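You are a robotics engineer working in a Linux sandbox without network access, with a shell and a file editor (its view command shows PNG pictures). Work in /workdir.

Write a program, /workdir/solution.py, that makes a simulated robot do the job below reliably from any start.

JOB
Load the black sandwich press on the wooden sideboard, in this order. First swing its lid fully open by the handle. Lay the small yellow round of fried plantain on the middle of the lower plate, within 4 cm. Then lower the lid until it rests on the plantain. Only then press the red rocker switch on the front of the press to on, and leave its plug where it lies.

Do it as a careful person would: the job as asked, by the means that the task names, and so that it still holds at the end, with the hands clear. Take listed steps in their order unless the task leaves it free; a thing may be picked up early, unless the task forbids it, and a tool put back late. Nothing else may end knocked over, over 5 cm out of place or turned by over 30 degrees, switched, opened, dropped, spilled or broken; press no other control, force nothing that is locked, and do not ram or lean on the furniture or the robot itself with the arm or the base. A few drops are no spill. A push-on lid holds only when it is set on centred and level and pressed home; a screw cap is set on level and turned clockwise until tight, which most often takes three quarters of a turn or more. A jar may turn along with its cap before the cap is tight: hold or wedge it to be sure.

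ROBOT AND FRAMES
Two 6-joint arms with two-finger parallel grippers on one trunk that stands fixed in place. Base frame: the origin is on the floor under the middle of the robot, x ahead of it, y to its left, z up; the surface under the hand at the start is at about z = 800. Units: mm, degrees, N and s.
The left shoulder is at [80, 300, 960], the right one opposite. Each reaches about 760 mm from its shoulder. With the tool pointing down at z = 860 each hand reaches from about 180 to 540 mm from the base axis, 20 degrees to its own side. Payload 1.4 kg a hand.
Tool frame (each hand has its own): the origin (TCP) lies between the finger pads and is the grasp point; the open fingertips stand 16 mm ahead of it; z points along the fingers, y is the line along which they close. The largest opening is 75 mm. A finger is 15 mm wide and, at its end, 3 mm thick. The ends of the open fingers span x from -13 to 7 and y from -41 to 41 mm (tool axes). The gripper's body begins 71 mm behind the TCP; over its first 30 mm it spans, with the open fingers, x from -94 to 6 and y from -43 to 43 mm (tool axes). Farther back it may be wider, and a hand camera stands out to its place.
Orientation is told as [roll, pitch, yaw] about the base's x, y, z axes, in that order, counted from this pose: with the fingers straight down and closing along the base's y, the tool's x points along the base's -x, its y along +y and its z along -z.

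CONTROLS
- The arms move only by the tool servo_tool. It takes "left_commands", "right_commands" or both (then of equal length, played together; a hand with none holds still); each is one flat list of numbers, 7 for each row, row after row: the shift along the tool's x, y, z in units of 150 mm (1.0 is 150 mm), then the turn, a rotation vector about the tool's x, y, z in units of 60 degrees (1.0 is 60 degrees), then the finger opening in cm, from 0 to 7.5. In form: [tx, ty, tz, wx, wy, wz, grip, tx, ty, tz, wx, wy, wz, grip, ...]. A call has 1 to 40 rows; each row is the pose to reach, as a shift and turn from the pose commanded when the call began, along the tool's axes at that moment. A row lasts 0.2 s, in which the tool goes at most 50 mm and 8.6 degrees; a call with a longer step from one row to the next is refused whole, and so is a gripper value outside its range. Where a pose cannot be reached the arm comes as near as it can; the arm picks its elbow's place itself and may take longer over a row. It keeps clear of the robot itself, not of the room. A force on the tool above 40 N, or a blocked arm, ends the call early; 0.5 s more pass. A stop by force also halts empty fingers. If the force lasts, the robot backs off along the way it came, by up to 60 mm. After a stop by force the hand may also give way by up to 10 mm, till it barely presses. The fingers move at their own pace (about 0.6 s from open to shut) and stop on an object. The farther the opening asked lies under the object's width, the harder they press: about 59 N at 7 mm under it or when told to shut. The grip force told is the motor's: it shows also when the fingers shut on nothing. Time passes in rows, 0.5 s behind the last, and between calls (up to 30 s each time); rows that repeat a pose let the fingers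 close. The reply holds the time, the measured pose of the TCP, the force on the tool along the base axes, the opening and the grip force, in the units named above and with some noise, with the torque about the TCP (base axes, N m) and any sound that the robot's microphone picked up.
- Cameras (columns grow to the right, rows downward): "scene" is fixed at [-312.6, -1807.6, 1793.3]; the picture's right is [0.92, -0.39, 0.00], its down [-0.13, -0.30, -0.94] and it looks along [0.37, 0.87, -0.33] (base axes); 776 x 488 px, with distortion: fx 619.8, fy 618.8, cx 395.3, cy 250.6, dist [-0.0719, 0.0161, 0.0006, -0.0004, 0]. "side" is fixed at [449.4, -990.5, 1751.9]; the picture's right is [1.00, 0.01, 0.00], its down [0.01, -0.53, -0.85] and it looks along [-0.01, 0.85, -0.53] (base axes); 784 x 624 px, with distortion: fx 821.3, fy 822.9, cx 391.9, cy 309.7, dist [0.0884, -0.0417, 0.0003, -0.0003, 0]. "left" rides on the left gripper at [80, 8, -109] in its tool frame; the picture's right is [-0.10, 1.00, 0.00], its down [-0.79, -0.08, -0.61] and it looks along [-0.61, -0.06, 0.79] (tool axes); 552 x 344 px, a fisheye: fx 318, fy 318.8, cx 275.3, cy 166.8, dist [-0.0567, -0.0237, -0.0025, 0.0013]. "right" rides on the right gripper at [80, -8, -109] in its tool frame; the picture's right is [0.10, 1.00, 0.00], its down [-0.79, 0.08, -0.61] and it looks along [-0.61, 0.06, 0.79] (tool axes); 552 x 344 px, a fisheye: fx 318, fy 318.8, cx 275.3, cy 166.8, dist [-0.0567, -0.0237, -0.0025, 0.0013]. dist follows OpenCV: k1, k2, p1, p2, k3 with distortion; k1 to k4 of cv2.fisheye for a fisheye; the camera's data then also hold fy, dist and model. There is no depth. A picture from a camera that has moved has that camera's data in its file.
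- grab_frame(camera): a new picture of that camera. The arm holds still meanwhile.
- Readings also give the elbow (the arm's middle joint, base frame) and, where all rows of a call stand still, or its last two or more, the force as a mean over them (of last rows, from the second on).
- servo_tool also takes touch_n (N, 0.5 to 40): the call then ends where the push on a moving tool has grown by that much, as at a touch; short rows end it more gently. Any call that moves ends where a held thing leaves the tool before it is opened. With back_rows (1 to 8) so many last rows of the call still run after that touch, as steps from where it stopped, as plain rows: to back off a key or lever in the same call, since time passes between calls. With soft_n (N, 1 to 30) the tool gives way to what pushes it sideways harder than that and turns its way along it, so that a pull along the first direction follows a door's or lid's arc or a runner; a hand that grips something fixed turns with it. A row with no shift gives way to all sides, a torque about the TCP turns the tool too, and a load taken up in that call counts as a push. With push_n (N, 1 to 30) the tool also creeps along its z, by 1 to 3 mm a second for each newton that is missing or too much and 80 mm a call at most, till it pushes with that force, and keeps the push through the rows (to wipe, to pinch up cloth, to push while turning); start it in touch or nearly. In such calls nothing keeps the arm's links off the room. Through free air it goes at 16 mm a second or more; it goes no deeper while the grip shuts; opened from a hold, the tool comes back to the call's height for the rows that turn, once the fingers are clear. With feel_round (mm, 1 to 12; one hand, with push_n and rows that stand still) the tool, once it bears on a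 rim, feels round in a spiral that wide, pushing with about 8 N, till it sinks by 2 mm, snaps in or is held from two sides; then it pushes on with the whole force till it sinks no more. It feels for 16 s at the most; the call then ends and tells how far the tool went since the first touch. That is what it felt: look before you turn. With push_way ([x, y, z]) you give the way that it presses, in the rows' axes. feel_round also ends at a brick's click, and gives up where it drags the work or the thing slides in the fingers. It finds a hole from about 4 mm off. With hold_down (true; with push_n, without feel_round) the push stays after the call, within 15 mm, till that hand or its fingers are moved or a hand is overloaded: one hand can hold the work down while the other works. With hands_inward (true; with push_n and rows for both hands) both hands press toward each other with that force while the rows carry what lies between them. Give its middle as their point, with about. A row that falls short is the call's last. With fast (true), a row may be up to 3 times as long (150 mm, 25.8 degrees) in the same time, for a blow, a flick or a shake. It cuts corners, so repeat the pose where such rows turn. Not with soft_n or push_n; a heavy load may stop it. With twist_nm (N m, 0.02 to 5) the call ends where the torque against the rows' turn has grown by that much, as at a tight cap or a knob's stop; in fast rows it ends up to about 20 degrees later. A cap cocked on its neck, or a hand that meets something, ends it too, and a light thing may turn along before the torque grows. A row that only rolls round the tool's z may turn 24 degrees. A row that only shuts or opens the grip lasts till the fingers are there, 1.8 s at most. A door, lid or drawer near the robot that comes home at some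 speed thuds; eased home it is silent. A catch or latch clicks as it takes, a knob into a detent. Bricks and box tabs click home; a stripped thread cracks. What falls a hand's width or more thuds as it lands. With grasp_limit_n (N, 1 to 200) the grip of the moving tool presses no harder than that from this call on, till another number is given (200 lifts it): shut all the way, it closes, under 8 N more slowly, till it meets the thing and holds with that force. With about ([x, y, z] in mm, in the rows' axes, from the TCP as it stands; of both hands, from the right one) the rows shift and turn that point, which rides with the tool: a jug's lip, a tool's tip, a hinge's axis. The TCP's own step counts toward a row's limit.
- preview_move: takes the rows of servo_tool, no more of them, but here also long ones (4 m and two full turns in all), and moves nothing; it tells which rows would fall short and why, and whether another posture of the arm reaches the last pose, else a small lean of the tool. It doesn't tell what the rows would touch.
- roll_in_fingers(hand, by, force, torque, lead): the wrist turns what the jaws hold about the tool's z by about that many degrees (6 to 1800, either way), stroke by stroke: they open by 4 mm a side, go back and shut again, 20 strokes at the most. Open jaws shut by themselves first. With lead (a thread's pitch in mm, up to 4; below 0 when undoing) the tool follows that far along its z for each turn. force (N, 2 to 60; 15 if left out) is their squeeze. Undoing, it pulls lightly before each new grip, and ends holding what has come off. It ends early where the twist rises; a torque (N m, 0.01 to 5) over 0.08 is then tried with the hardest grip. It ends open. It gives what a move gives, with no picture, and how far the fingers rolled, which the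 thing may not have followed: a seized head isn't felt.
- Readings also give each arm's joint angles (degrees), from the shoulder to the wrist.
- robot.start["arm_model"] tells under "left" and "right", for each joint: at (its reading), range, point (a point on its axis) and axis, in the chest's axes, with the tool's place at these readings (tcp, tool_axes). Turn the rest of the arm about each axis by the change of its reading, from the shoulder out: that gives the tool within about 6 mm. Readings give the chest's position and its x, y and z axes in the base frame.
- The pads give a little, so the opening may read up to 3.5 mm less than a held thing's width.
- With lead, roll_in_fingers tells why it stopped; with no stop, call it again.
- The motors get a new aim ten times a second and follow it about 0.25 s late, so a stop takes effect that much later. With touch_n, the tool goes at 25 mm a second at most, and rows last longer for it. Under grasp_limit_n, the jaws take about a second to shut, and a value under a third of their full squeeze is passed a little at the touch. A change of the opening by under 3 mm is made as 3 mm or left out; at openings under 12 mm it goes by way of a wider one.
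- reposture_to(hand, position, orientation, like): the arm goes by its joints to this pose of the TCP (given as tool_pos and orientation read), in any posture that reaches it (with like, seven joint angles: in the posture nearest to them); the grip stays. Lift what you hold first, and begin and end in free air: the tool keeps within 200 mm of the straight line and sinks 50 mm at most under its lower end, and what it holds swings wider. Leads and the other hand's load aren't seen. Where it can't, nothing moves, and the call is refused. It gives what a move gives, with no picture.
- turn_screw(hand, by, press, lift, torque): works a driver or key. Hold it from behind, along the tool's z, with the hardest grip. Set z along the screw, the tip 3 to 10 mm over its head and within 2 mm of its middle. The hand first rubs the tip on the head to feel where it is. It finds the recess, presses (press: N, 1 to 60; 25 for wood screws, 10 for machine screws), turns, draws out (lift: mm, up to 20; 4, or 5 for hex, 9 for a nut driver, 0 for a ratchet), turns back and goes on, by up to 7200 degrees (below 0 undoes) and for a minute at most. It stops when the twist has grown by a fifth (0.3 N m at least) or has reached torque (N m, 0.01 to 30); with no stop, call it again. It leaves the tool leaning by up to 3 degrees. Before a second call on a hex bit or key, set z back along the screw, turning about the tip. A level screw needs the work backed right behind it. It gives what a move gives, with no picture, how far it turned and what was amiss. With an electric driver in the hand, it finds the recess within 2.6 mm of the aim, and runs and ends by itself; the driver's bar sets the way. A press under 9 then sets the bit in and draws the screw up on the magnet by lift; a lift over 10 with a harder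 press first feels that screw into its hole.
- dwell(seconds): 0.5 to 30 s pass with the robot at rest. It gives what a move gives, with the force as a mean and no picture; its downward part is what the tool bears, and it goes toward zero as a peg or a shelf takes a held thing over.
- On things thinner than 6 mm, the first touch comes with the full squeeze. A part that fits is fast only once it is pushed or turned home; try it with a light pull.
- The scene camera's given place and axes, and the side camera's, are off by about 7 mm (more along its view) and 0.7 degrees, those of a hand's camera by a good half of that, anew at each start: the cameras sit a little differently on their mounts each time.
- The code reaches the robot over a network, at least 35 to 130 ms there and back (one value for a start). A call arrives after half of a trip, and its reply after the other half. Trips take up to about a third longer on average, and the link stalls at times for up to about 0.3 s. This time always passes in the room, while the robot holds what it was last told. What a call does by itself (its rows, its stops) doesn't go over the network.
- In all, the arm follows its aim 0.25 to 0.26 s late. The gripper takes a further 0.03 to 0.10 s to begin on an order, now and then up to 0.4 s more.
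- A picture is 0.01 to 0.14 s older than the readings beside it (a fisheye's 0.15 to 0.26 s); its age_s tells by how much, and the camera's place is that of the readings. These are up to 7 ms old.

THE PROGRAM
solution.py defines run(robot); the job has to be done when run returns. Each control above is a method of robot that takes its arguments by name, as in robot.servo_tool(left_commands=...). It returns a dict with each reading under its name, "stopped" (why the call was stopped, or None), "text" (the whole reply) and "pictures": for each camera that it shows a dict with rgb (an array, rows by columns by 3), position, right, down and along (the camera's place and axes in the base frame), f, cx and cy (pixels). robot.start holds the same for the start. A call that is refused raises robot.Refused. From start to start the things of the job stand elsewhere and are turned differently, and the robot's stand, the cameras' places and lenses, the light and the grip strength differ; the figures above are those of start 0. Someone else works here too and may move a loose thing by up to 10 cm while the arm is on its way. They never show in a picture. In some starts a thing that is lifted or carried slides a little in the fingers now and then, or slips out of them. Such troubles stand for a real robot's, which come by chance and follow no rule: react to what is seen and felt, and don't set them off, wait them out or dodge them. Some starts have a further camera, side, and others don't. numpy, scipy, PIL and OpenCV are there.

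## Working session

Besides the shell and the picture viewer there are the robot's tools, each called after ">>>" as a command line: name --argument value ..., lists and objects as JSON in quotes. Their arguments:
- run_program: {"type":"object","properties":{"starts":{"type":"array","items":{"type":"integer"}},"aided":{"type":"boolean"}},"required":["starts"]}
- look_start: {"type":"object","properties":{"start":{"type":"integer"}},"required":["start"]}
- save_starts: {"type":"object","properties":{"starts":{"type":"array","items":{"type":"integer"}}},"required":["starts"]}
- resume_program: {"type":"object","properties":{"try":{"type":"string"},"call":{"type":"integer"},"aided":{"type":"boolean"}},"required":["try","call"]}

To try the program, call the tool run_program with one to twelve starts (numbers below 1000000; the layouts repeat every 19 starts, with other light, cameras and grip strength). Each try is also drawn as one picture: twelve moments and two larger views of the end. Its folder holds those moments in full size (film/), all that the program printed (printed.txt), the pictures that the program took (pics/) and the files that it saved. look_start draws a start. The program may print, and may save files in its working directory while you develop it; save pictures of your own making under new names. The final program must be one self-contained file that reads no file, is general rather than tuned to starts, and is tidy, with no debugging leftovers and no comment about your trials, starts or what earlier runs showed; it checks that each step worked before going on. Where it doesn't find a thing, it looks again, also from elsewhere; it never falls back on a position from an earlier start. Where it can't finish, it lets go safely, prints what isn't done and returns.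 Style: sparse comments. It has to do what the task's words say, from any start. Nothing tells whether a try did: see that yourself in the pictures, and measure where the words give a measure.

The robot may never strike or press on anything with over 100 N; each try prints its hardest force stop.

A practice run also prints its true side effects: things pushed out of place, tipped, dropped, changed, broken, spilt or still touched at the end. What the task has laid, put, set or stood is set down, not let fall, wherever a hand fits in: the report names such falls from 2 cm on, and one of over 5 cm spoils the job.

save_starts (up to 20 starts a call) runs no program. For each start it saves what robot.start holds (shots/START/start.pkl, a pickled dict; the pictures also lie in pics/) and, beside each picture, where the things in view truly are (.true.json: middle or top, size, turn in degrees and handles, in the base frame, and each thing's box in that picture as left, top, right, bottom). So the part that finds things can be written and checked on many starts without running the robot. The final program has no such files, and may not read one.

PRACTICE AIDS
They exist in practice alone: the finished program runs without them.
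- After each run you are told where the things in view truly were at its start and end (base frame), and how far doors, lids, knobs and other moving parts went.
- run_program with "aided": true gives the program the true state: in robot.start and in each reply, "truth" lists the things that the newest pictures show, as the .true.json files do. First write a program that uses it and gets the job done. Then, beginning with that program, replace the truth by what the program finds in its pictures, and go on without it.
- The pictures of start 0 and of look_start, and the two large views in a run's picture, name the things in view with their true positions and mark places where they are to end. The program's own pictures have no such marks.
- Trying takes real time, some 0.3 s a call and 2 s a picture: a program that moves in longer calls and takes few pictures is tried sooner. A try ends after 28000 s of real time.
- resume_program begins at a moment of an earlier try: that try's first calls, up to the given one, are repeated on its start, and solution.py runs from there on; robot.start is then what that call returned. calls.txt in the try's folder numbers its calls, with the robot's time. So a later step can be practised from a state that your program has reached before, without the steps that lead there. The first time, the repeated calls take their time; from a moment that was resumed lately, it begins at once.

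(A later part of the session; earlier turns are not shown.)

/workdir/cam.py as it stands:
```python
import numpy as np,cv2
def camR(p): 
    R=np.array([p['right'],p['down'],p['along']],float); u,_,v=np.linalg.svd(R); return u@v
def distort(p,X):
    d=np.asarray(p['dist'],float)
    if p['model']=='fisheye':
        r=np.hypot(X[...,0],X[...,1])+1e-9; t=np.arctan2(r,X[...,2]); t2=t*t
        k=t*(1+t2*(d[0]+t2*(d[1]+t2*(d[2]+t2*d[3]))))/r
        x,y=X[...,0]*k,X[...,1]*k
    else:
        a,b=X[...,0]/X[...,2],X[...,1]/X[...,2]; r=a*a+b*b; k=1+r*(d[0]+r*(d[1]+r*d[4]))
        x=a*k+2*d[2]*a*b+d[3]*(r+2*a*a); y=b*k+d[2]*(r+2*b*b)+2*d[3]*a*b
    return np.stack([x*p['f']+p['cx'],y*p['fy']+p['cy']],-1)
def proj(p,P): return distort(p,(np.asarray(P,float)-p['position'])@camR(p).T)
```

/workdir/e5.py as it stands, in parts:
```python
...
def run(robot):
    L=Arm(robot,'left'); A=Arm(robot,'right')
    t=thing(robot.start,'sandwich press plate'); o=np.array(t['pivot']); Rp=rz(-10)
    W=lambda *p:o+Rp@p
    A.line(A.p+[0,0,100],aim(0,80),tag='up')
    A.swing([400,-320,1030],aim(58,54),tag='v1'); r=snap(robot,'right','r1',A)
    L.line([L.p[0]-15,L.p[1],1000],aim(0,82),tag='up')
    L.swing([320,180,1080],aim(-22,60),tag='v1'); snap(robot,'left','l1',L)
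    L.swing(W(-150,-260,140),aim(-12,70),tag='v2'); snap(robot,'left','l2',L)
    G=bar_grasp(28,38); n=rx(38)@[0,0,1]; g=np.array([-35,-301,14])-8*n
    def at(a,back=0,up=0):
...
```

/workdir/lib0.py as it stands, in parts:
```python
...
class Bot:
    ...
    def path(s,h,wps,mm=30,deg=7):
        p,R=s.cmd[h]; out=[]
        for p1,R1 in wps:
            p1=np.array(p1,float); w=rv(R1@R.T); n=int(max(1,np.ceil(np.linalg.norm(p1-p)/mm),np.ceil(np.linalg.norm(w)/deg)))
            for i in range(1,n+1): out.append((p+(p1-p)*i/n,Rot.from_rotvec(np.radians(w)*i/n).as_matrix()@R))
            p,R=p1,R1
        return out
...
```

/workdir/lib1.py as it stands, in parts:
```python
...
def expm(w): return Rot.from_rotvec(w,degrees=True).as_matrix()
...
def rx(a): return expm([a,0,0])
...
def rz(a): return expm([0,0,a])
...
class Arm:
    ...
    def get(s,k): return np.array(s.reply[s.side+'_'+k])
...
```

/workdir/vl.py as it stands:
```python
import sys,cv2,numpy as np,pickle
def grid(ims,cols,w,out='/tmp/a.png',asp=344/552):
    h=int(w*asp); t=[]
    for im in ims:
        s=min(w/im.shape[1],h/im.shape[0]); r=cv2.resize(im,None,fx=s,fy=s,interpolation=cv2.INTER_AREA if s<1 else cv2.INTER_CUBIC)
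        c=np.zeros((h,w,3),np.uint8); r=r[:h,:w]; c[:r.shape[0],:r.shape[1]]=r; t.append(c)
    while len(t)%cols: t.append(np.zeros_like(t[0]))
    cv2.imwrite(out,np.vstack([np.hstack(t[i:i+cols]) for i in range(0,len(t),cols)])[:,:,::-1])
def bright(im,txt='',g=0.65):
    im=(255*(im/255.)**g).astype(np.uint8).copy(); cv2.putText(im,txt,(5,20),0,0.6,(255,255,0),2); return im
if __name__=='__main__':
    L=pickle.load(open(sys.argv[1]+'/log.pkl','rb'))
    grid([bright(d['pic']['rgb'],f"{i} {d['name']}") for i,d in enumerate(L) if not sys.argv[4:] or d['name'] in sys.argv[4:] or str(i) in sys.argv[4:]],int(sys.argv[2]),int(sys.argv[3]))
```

View /tmp/a.png

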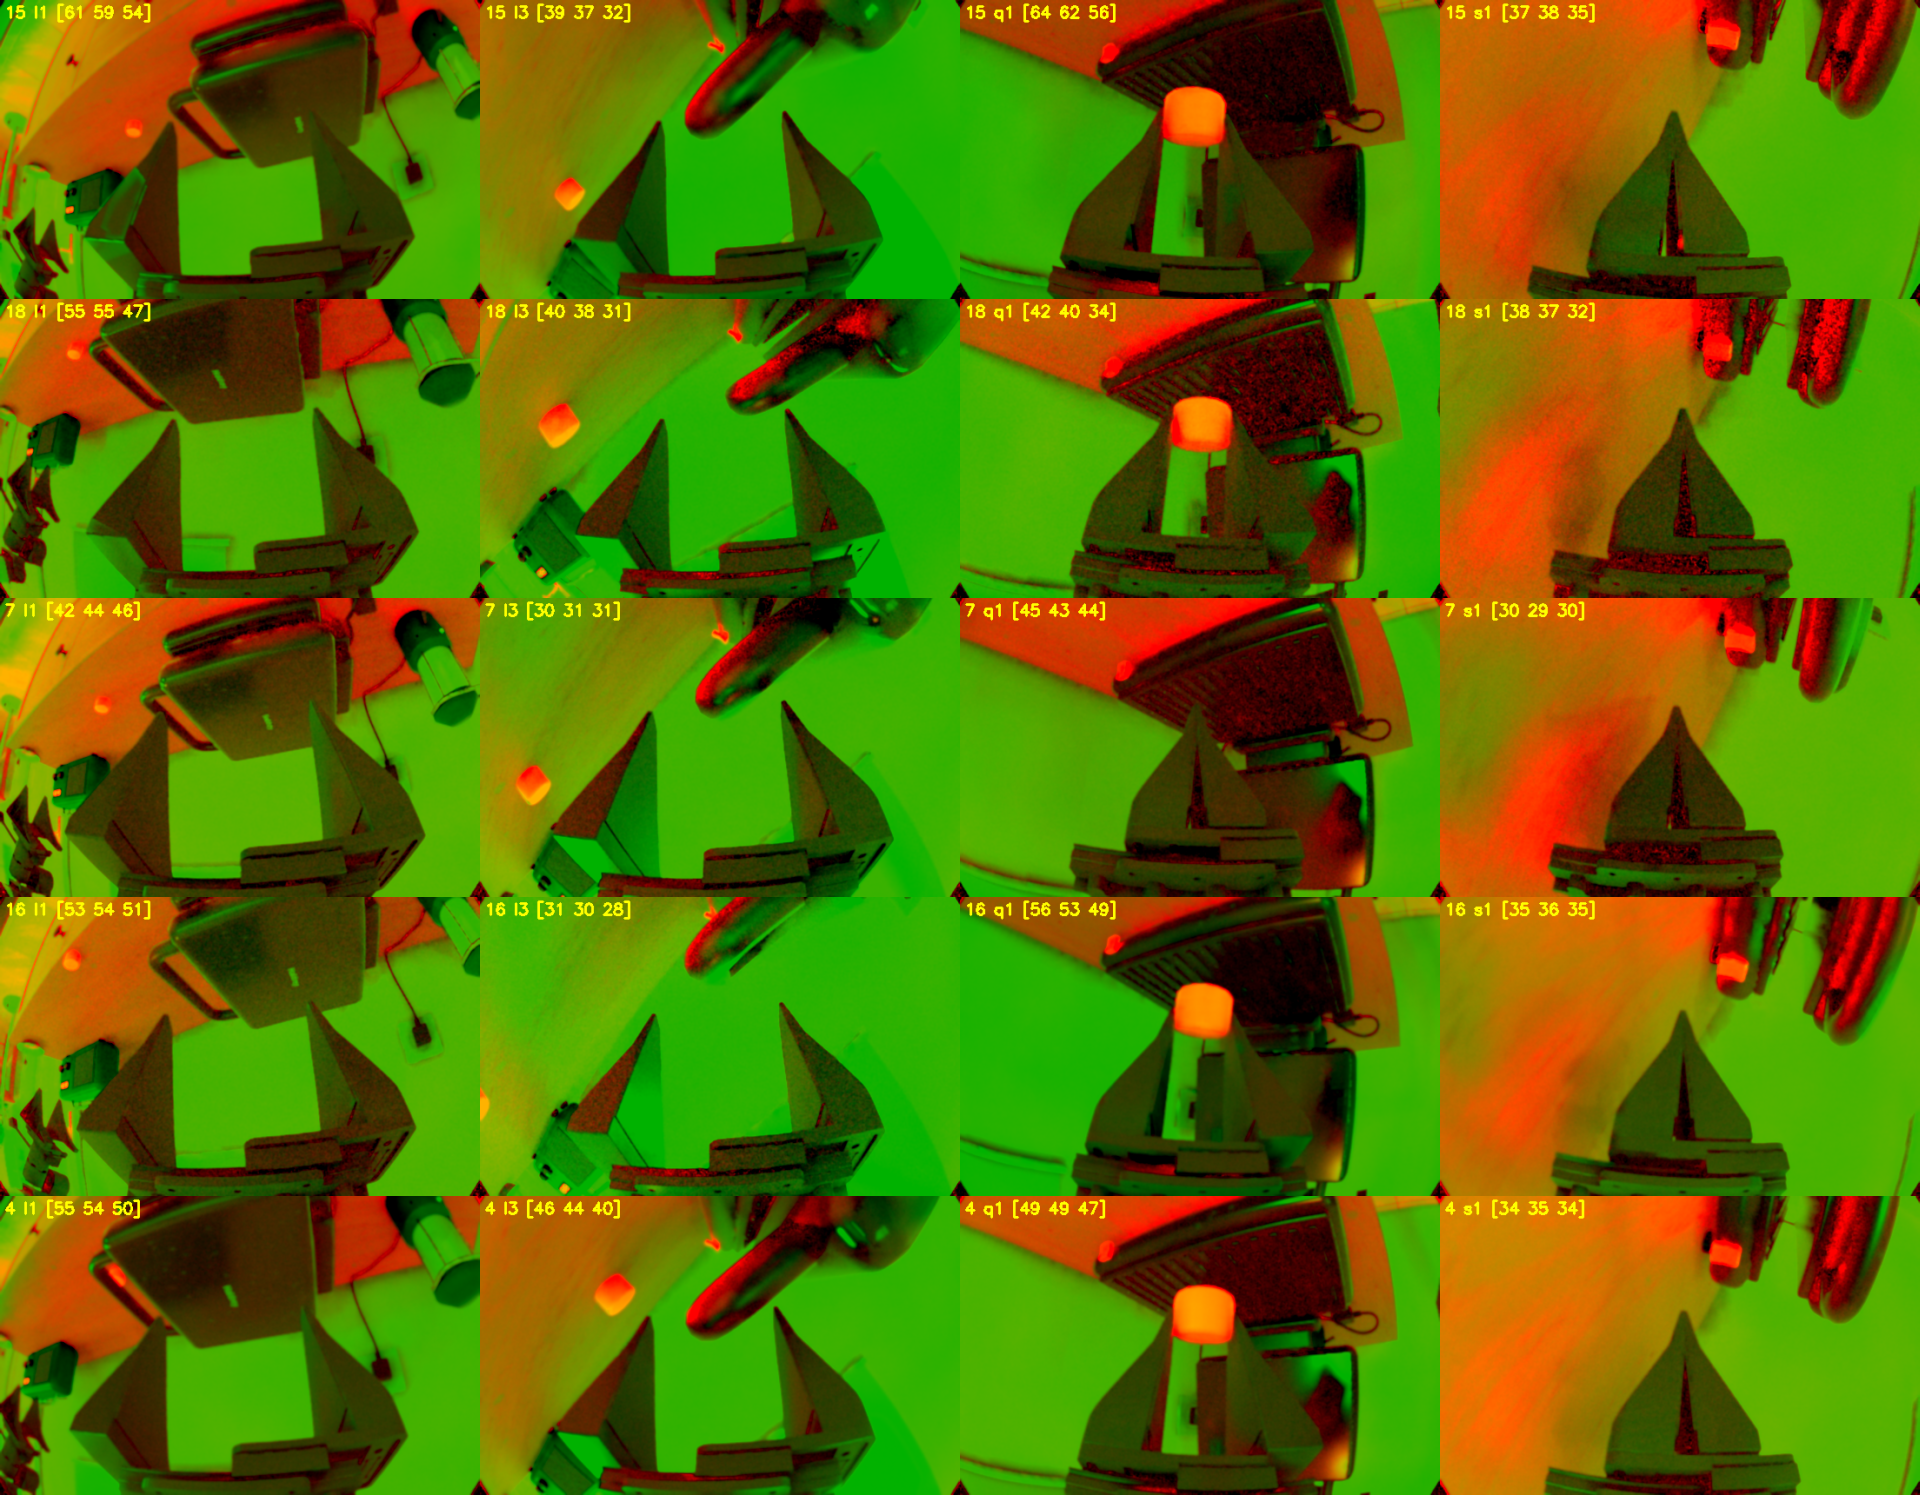

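```bash
cd /workdir && cat > fit.py <<'E'
import numpy as np,cv2,pickle,itertools
from scipy.ndimage import map_coordinates
from lib1 import expm,logm,rx,ry,rz
from cam import camR,distort
np.set_printoptions(precision=1,suppress=True,linewidth=190)
I3=np.eye(3)
SH=dict(bu=150,bv0=-250,bv1=-18,bw0=-63,bw1=-23,br=16, pu=138,pv0=-238,pv1=-30,pw=-16, lu=150,lv0=-250,lv1=-18,lw0=0,lw1=44,lr=17,
  qu=138,qv0=-238,qv1=-30,qw=-10, hv=-301,hw=14,hu=107,hc=17,hr=11, ku=85,kv0=-20,kv1=13,kw0=-50,kw1=-4,kr=5, mu=75,mv0=-20,mv1=12,mw0=-4,mw1=25,mr=5, fu=120,fv=-225,fr=12)
def block(lo,hi,r,R=I3):
    lo,hi=np.array(lo,float),np.array(hi,float); return R,R@(lo+hi)/2,np.maximum((hi-lo)/2-r,0),r
def rod(a,b,r,R):
    a,b=np.array(a,float),np.array(b,float); d=b-a
    return R@rz(np.degrees(np.arctan2(d[1],d[0]))),R@(a+b)/2,np.array([np.linalg.norm(d)/2,0,0]),r
def solids(s,a):
    globals().update(s); L=rx(-a)
    S=[block([-bu,bv0,bw0],[bu,bv1,bw1],br),block([-pu,pv0,-30],[pu,pv1,pw],1),block([-lu,lv0,lw0],[lu,lv1,lw1],lr,L),block([-qu,qv0,qw],[qu,qv1,8],1,L),
       block([-ku,kv0,kw0],[ku,kv1,kw1],kr),block([-mu,mv0,mw0],[mu,mv1,mw1],mr,L)]
    k=[(hu,-240)]+[(hu-hc+hc*np.cos(t),hv+hc-hc*np.sin(t)) for t in np.linspace(0,np.pi/2,3)]
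    k+=[(-x,y) for x,y in k[::-1]]
    S+=[rod((*p,hw),(*q,hw),hr,L) for p,q in zip(k,k[1:])]
    return S
CORN=np.array(list(itertools.product((-1,1),repeat=3)),float)
PAIRS=[(i,j) for i in range(8) for j in range(i) if (CORN[i]!=CORN[j]).sum()==1]
def edges(S):
    A=[];B=[];r=[];id=[]
    for n,(R,c,h,rad) in enumerate(S):
        V=c+(CORN*h)@R.T
        for i,j in (PAIRS if n<6 else [(4,0)]): A.append(V[i]);B.append(V[j]);r.append(rad);id.append(n)
    return np.array(A),np.array(B),np.array(r,float),np.array(id)
def hits(S,E,D,ed):
    A,B,r,_=ed; a=A-E; t=B-A
    Da,Dt=D@a.T,D@t.T
    k=np.clip(-((a*t).sum(1)-Da*Dt)/((t*t).sum(1)-Dt**2+1e-6),0,1)
    s=Da+k*Dt; d2=(a*a).sum(1)+2*k*(a*t).sum(1)+k*k*(t*t).sum(1)-s*s
    out=((d2<r*r)&(s>0)).any(1)
    for R,c,h,_ in S[:6]:
        o=(E-c)@R; d=D@R; d=np.where(abs(d)<1e-9,1e-9,d); t0,t1=(-h-o)/d,(h-o)/d
        hi=np.maximum(t0,t1).min(1); out|=(np.minimum(t0,t1).max(1)<hi)&(hi>0)
    return out
def rim(ed,E,i,f,side,spin):
    A,B,r,_=ed; t=(B-A)[i]; C=A[i]+f[:,None]*t; d=E-C
    t=t/(np.linalg.norm(t,axis=1)[:,None]+1e-9)
    u=d/np.linalg.norm(d,axis=1)[:,None]; e=np.cross(u,[0.1,0.2,1.]); e/=np.linalg.norm(e,axis=1)[:,None]
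    t=np.where(np.isnan(spin)[:,None],t,e*np.cos(spin)[:,None]+np.cross(u,e)*np.sin(spin)[:,None])
    d=d-(d*t).sum(1)[:,None]*t; rho=np.linalg.norm(d,axis=1)[:,None]+1e-9; e1=d/rho; k=np.minimum(r[i,None]/rho,1)
    n=e1*k+side[:,None]*np.cross(t,e1)*np.sqrt(1-k*k)
    return C+r[i,None]*n,n
def samples(ed,step=4):
    A,B,r,id=ed; I=[];F=[];SP=[]
    for i,l in enumerate(np.linalg.norm(B-A,axis=1)):
        n=int(l/step)+1; I+=[i]*n; F+=list((np.arange(n)+.5)/n); SP+=[np.nan]*n
    seen=set()
    for i in range(len(A)):
        for f,V in((0,A[i]),(1,B[i])):
            key=tuple(np.round(V,2))
            if r[i]>8 and key not in seen: seen.add(key); I+=[i]*10;F+=[f]*10;SP+=list(np.arange(10)*np.pi/10)
    n=len(I); return np.r_[I,I],np.r_[F,F],np.r_[np.ones(n),-np.ones(n)],np.r_[SP,SP]
def grip_mask(pic,tool,op,grow=11):
    p,R=tool; m=np.zeros(pic['rgb'].shape[:2],np.uint8); C=camR(pic)
    def fill(V):
        V=np.array(V,float); V=np.vstack([a+(V-a)*t for a in V for t in(0,.25,.5)])
        cv2.fillConvexPoly(m,cv2.convexHull(distort(pic,(p+V@R.T-pic['position'])@C.T).astype(np.int32)),1)
    for s in(-1,1): fill([[x,s*(op/2+y),z] for x,y,z in[(5,0,16),(5,3,16),(-8,0,16),(-48,0,-25),(-94,0,-45),(7,0,-62),(7,22,-40),(7,30,-55),(7,25,-68)]])
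    fill([[x,y,z] for x in(-94,8) for y in(-50,50) for z in(-60,-100)])
    m|=cv2.morphologyEx((pic['rgb'].max(2)<4).astype(np.uint8),cv2.MORPH_OPEN,np.ones((5,5)))
    return cv2.dilate(m,cv2.getStructuringElement(cv2.MORPH_ELLIPSE,(2*grow+1,)*2))
def feature(pic):
    im=cv2.GaussianBlur(pic['rgb'].astype(np.float32),(0,0),0.7)
    ref=np.median(im[305:335,220:330].reshape(-1,3),0)+1
    x=im/ref
    return x[...,0]+1.0*(x[...,0]-x[...,2])
def seek(F,uv,m,rng):
    o=np.arange(-rng-2,rng+2.01,.5); xy=uv[:,None]+o[None,:,None]*m[:,None]
    v=map_coordinates(F,[xy[...,1],xy[...,0]],order=1,mode='nearest')
    a=(v[:,5:-3]+v[:,6:-2]+v[:,7:-1]+v[:,8:])/4; b=(v[:,3:-5]+v[:,2:-6]+v[:,1:-7]+v[:,:-8])/4; o=o[4:-4]
    g=(a-b); rel=g/(abs(a+b)/2+0.7)
    k=np.argmax(np.minimum(rel,0.6)*np.exp(-0.5*(o/rng/0.9)**2)+0.02*g,1); i=np.arange(len(k))
    for _ in range(4):
        k=np.clip(k,1,len(o)-2); k=k+np.argmax(np.c_[g[i,k-1],g[i,k],g[i,k+1]],1)-1
    k=np.clip(k,1,len(o)-2); y0,y1,y2=g[i,k-1],g[i,k],g[i,k+1]
    return o[k]+0.25*np.clip((y0-y2)/(y0-2*y1+y2-1e-9),-1,1),rel[i,k]
class V:
    def __init__(s,d,o,yaw,lid):
        s.d=d; s.pic=pic=d['pic']; s.lid=lid; Rp=rz(yaw); s.Rp=Rp; s.o=o
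        s.E0=(pic['position']-o)@Rp; s.C0=camR(pic)@Rp; s.x=np.zeros(7)
        s.F=feature(pic); s.mask=grip_mask(pic,d['tool'],d['opening'])
        s.pivot=(d['tool'][0]+d['tool'][1]@[-44,0,-140]-o)@Rp; s.lidsd=0.3
    def pose(s,x=None):
        x=s.x if x is None else x; Q=expm(x[3:6]); return s.pivot+x[:3]+Q@(s.E0-s.pivot),s.C0@Q.T
    def pr(s,P,x=None):
        E,C=s.pose(x); return distort(s.pic,(P-E)@C.T)
    def match(s,sh,rng):
        S=solids(sh,s.lid+s.x[6]); ed=edges(S); sm=samples(ed); E,C=s.pose()
        P,n=rim(ed,E,*sm); X=(P-E)@C.T; dist=np.linalg.norm(X,axis=1); uv=distort(s.pic,X); h,w=s.F.shape
        ok=(X[:,2]>0.3*dist)&(uv[:,0]>4)&(uv[:,0]<w-5)&(uv[:,1]>4)&(uv[:,1]<h-5)
        ok[ok]&=s.mask[uv[ok,1].astype(int),uv[ok,0].astype(int)]==0
        for eps in(0.15*np.ones_like(dist),dist/318*4):
            D=P+n*eps[:,None]-E; D/=np.linalg.norm(D,axis=1)[:,None]; ok[ok]&=~hits(S,E,D[ok],ed)
        s.sm=[a[ok] for a in sm]; P,n,uv=P[ok],n[ok],uv[ok]; s.id=ed[3][s.sm[0]]
        t=np.cross(n,P-E); t/=np.linalg.norm(t,axis=1)[:,None]; t2=s.pr(P+t*.1)-uv; m=np.c_[t2[:,1],-t2[:,0]]; m/=np.linalg.norm(m,axis=1)[:,None]
        m*=np.sign(((s.pr(P+n*.1)-uv)*m).sum(1))[:,None]
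        s.off,s.q=seek(s.F,uv,m,rng); s.m=m; s.uv=uv; s.goal=uv+m*s.off[:,None]; s.P=P
    def res(s,sh,x=None):
        x=s.x if x is None else x
        P,_=rim(edges(solids(sh,s.lid+x[6])),s.pose(x)[0],*s.sm); return ((s.pr(P,x)-s.goal)*s.m).sum(1)
    def jac(s,sh):
        r=s.res(sh); return r,np.array([(s.res(sh,s.x+.05*e)-r)/.05 for e in np.eye(7)]).T
    def W(s,r,c): return np.clip((s.q-0.08)/0.2,0,1)/(1+(r/c)**2)**2
    def prior(s): return np.diag(1/np.array([8,8,8,3,3,3,s.lidsd])**2)
    def coarse(s,sh):
        s.match(sh,3); best=(-1,None); G=cv2.GaussianBlur(np.log(np.clip(s.F,0.9,2.6)),(0,0),3); gy,gx=np.gradient(G); gx[s.mask>0]=0; gy[s.mask>0]=0
        r,J=s.jac(sh); _,C=s.pose()
        for a in np.arange(-10,10.1,1):
          for b in np.arange(-10,10.1,1):
            for c in(-4,0,4):
                x=s.x.copy(); x[3:6]+=np.array([a,b,c])@C; uv=s.pr(s.P[::3],x)
                sc=(map_coordinates(gx,uv.T[::-1],order=0)*s.m[::3,0]+map_coordinates(gy,uv.T[::-1],order=0)*s.m[::3,1]).sum()
                if sc>best[0]: best=(sc,x)
        s.x=best[1]
    def fit(s,sh,rngs=(14,10,7,5,4,3)):
        for rng in rngs:
            s.match(sh,rng)
            if len(s.uv)<10: return
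            r,J=s.jac(sh); dx=np.zeros(7)
            for c in(rng,rng/2,rng/2.5):
                w=s.W(r+J@dx,c)/8; H=(J.T*w)@J+s.prior(); dx=-np.linalg.solve(H,(J.T*w)@r+s.prior()@s.x)
            s.x=s.x+dx; s.H=H
        s.match(sh,3); s.good=((abs(s.off)<1.5)&(s.q>0.15)).mean()
    def draw(s,z=2):
        from vl import bright
        im=cv2.resize(bright(s.pic['rgb'],'',0.55),None,fx=z,fy=z,interpolation=cv2.INTER_CUBIC)
        cs,_=cv2.findContours(cv2.resize(s.mask,None,fx=z,fy=z),cv2.RETR_LIST,cv2.CHAIN_APPROX_SIMPLE); cv2.drawContours(im,cs,-1,(0,0,255),1)
        for u,o,q in zip(s.uv,s.off,s.q): cv2.circle(im,tuple(((u+.5)*z).astype(int)),2,(0,255,0) if abs(o)<1.5 and q>.15 else (255,0,0),-1)
        cv2.putText(im,f"{s.d.get('start')} {s.d['name']} {s.x}",(5,im.shape[0]-12),0,.45*z,(255,255,0),2)
        return im
def things(d):
    t=d['truth']; return {x['name']:x for x in (t['things'] if isinstance(t,dict) else t)}
def load(run,names):
    out=[]; last=None
    for d in pickle.load(open(run+'/log.pkl','rb')):
        T=things(d) if d['truth'] else {}
        last=T.get('sandwich press plate',last)
        if d['cam'] in('left','right') and d['name'] in names:
            d['start']=run.split('start')[1]; ax=last['axis']
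            out.append(V(d,np.array(last['pivot']),round(np.degrees(np.arctan2(-ax[1],-ax[0]))) ,last['now']))
    return out
E
cat > t2.py <<'E'
from fit import *
from vl import grid
import time,sys
Vs=load('runs/009_start16',['r1','l1','l2','l3','r2','q1','q4','q5','s1'])
for v in Vs:
    t=time.time(); v.coarse(SH); v.fit(SH); print(v.d['name'],v.x,len(v.uv),round(v.good,2),round(time.time()-t,1))
grid([v.draw() for v in Vs],3,660)
E
python3 t2.py
```

```text
r1 [ 1.1 -5.5  4.3 -3.7 -0.3  0.1 -0. ] 206 0.65 0.3
l1 [-9.6 -2.6 13.2  3.5 -1.1 -4.5  0. ] 318 0.8 0.4
l2 [-11.   -6.2   6.6   2.4  -1.9  -5.4   0. ] 319 0.54 0.4
l3 [-0.  -8.6  4.5  1.4 -3.8  1.5 -0. ] 165 0.45 0.3
r2 [ 0.7 -8.8  3.7 -3.2 -1.6  1.  -0. ] 235 0.6 0.3
q1 [-11.6   2.2  11.1  -2.6  -3.2  -1.   -0. ] 309 0.72 0.4
q4 [-8.8 -1.4  7.  -0.6 -2.9 -0.1  0. ] 259 0.73 0.3
q5 [ 0.1  1.8  4.7 -3.1 -2.1 -0.2 -0. ] 247 0.62 0.3
s1 [-2.5  4.7 -0.4 -2.7 -2.7 -0.   0. ] 199 0.48 0.3
```

View /tmp/a.png

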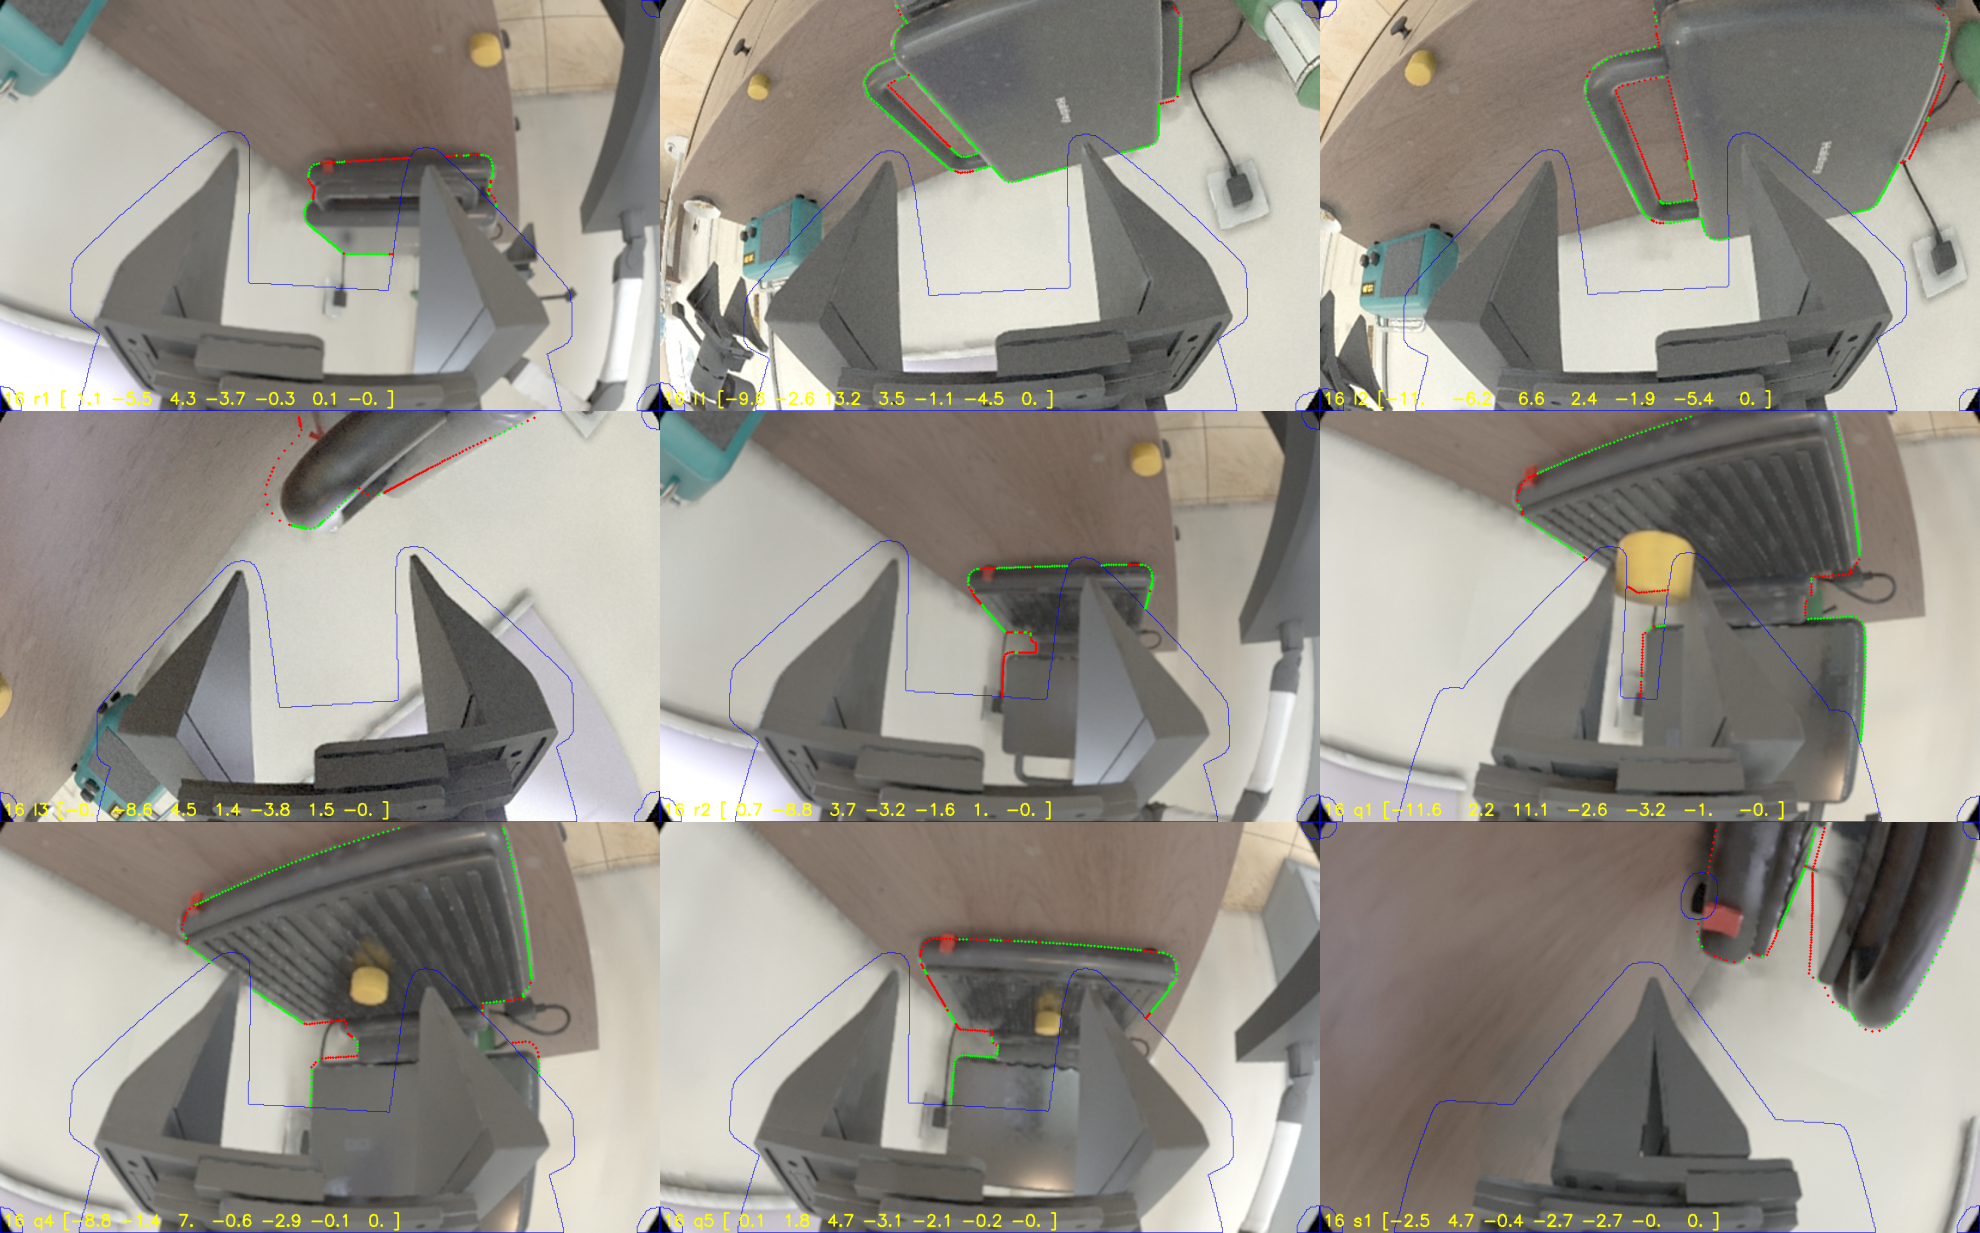

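```bash
cd /workdir && cat > t3.py <<'E'
from fit import *
from vl import grid
import sys,os,json
sh=json.load(open('shape.json')) if os.path.exists('shape.json') else dict(SH)
Vs=[]
for s in(15,18,7,16,4):
    W=load(f'runs/009_start{s}',['r1','l1','l2','l3','r2','q1','q4','q5','l6','s0','s1','s2','p1','q2'])
    prev={}
    for v in W:
        if v.d['name'] in('l3','s0','s1','s2','q2','p1'): v.x=prev[v.d['cam']].copy(); v.x[:3]*=.5; v.x[6]=0
        if v.d['name'] not in('s1','s2','q2','p1'): v.coarse(sh)
        v.fit(sh); prev[v.d['cam']]=v.x
    Vs+=W
keys=[k for k in sh if k[0]!='f']; sd=np.array([{'bu':.3,'hv':.5,'hw':.7,'bv0':1}.get(k,6) for k in keys]); p0=np.array([SH[k] for k in keys],float)
for it,rng in enumerate((7,6,5,4,4,3,3,3)):
    p=np.array([sh[k] for k in keys],float); H=np.diag(1/sd**2); g=(p-p0)/sd**2
    for v in Vs:
        v.fit(sh,(rng,)); v.match(sh,rng)
        if len(v.uv)<30: continue
        r,J=v.jac(sh); K=np.array([(v.res({**sh,k:sh[k]+.05})-r)/.05 for k in keys]).T
        w=v.W(r,rng/1.5)/8; A=(J.T*w)@J+v.prior(); B=(J.T*w)@K
        H+=(K.T*w)@K-B.T@np.linalg.solve(A,B); g+=(K.T*w)@r-B.T@np.linalg.solve(A,(J.T*w)@r+v.prior()@v.x)
    p=p-1.3*np.linalg.solve(H,g); sh.update({k:float(x) for k,x in zip(keys,p)})
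    print(it,np.mean([getattr(v,'good',0) for v in Vs]).round(3))
print({k:(round(sh[k],1),round(float(e),1)) for k,e in zip(keys,np.sqrt(np.diag(np.linalg.inv(H))))})
json.dump(sh,open('shape.json','w'))
for v in Vs: v.fit(sh,(4,3))
pickle.dump(Vs,open('/tmp/Vs.pkl','wb'))
grid([v.draw() for v in Vs if v.d['start']=='4' and v.d['name'] not in('r1','p1')],3,660)
E
time python3 t3.py
```

```text
0 0.651
1 0.701
2 0.758
3 0.752
4 0.751
5 0.756
6 0.762
7 0.766
{'bu': (149.6, 0.2), 'bv0': (-248.7, 0.4), 'bv1': (-21.4, 0.9), 'bw0': (-61.4, 0.6), 'bw1': (-27.2, 0.7), 'br': (14.8, 0.7), 'pu': (137.3, 0.4), 'pv0': (-236.8, 0.7), 'pv1': (-31.3, 1.2), 'pw': (-17.8, 0.5), 'lu': (150.5, 0.3), 'lv0': (-248.0, 0.4), 'lv1': (-21.8, 0.6), 'lw0': (5.2, 0.9), 'lw1': (46.1, 0.6), 'lr': (19.3, 0.7), 'qu': (135.9, 0.6), 'qv0': (-237.6, 0.9), 'qv1': (-31.9, 1.6), 'qw': (-4.8, 0.5), 'hv': (-301.2, 0.4), 'hw': (14.4, 0.5), 'hu': (105.3, 0.5), 'hc': (20.2, 0.7), 'hr': (9.8, 0.1), 'ku': (87.7, 0.5), 'kv0': (-21.2, 2.5), 'kv1': (12.2, 1.0), 'kw0': (-56.2, 2.0), 'kw1': (-8.7, 1.1), 'kr': (-0.2, 2.5), 'mu': (77.3, 0.5), 'mv0': (-21.9, 2.1), 'mv1': (10.0, 0.8), 'mw0': (2.2, 2.4), 'mw1': (21.9, 1.3), 'mr': (9.3, 2.1)}
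real	1m17.029s
user	2m5.952s
sys	0m5.041s
```

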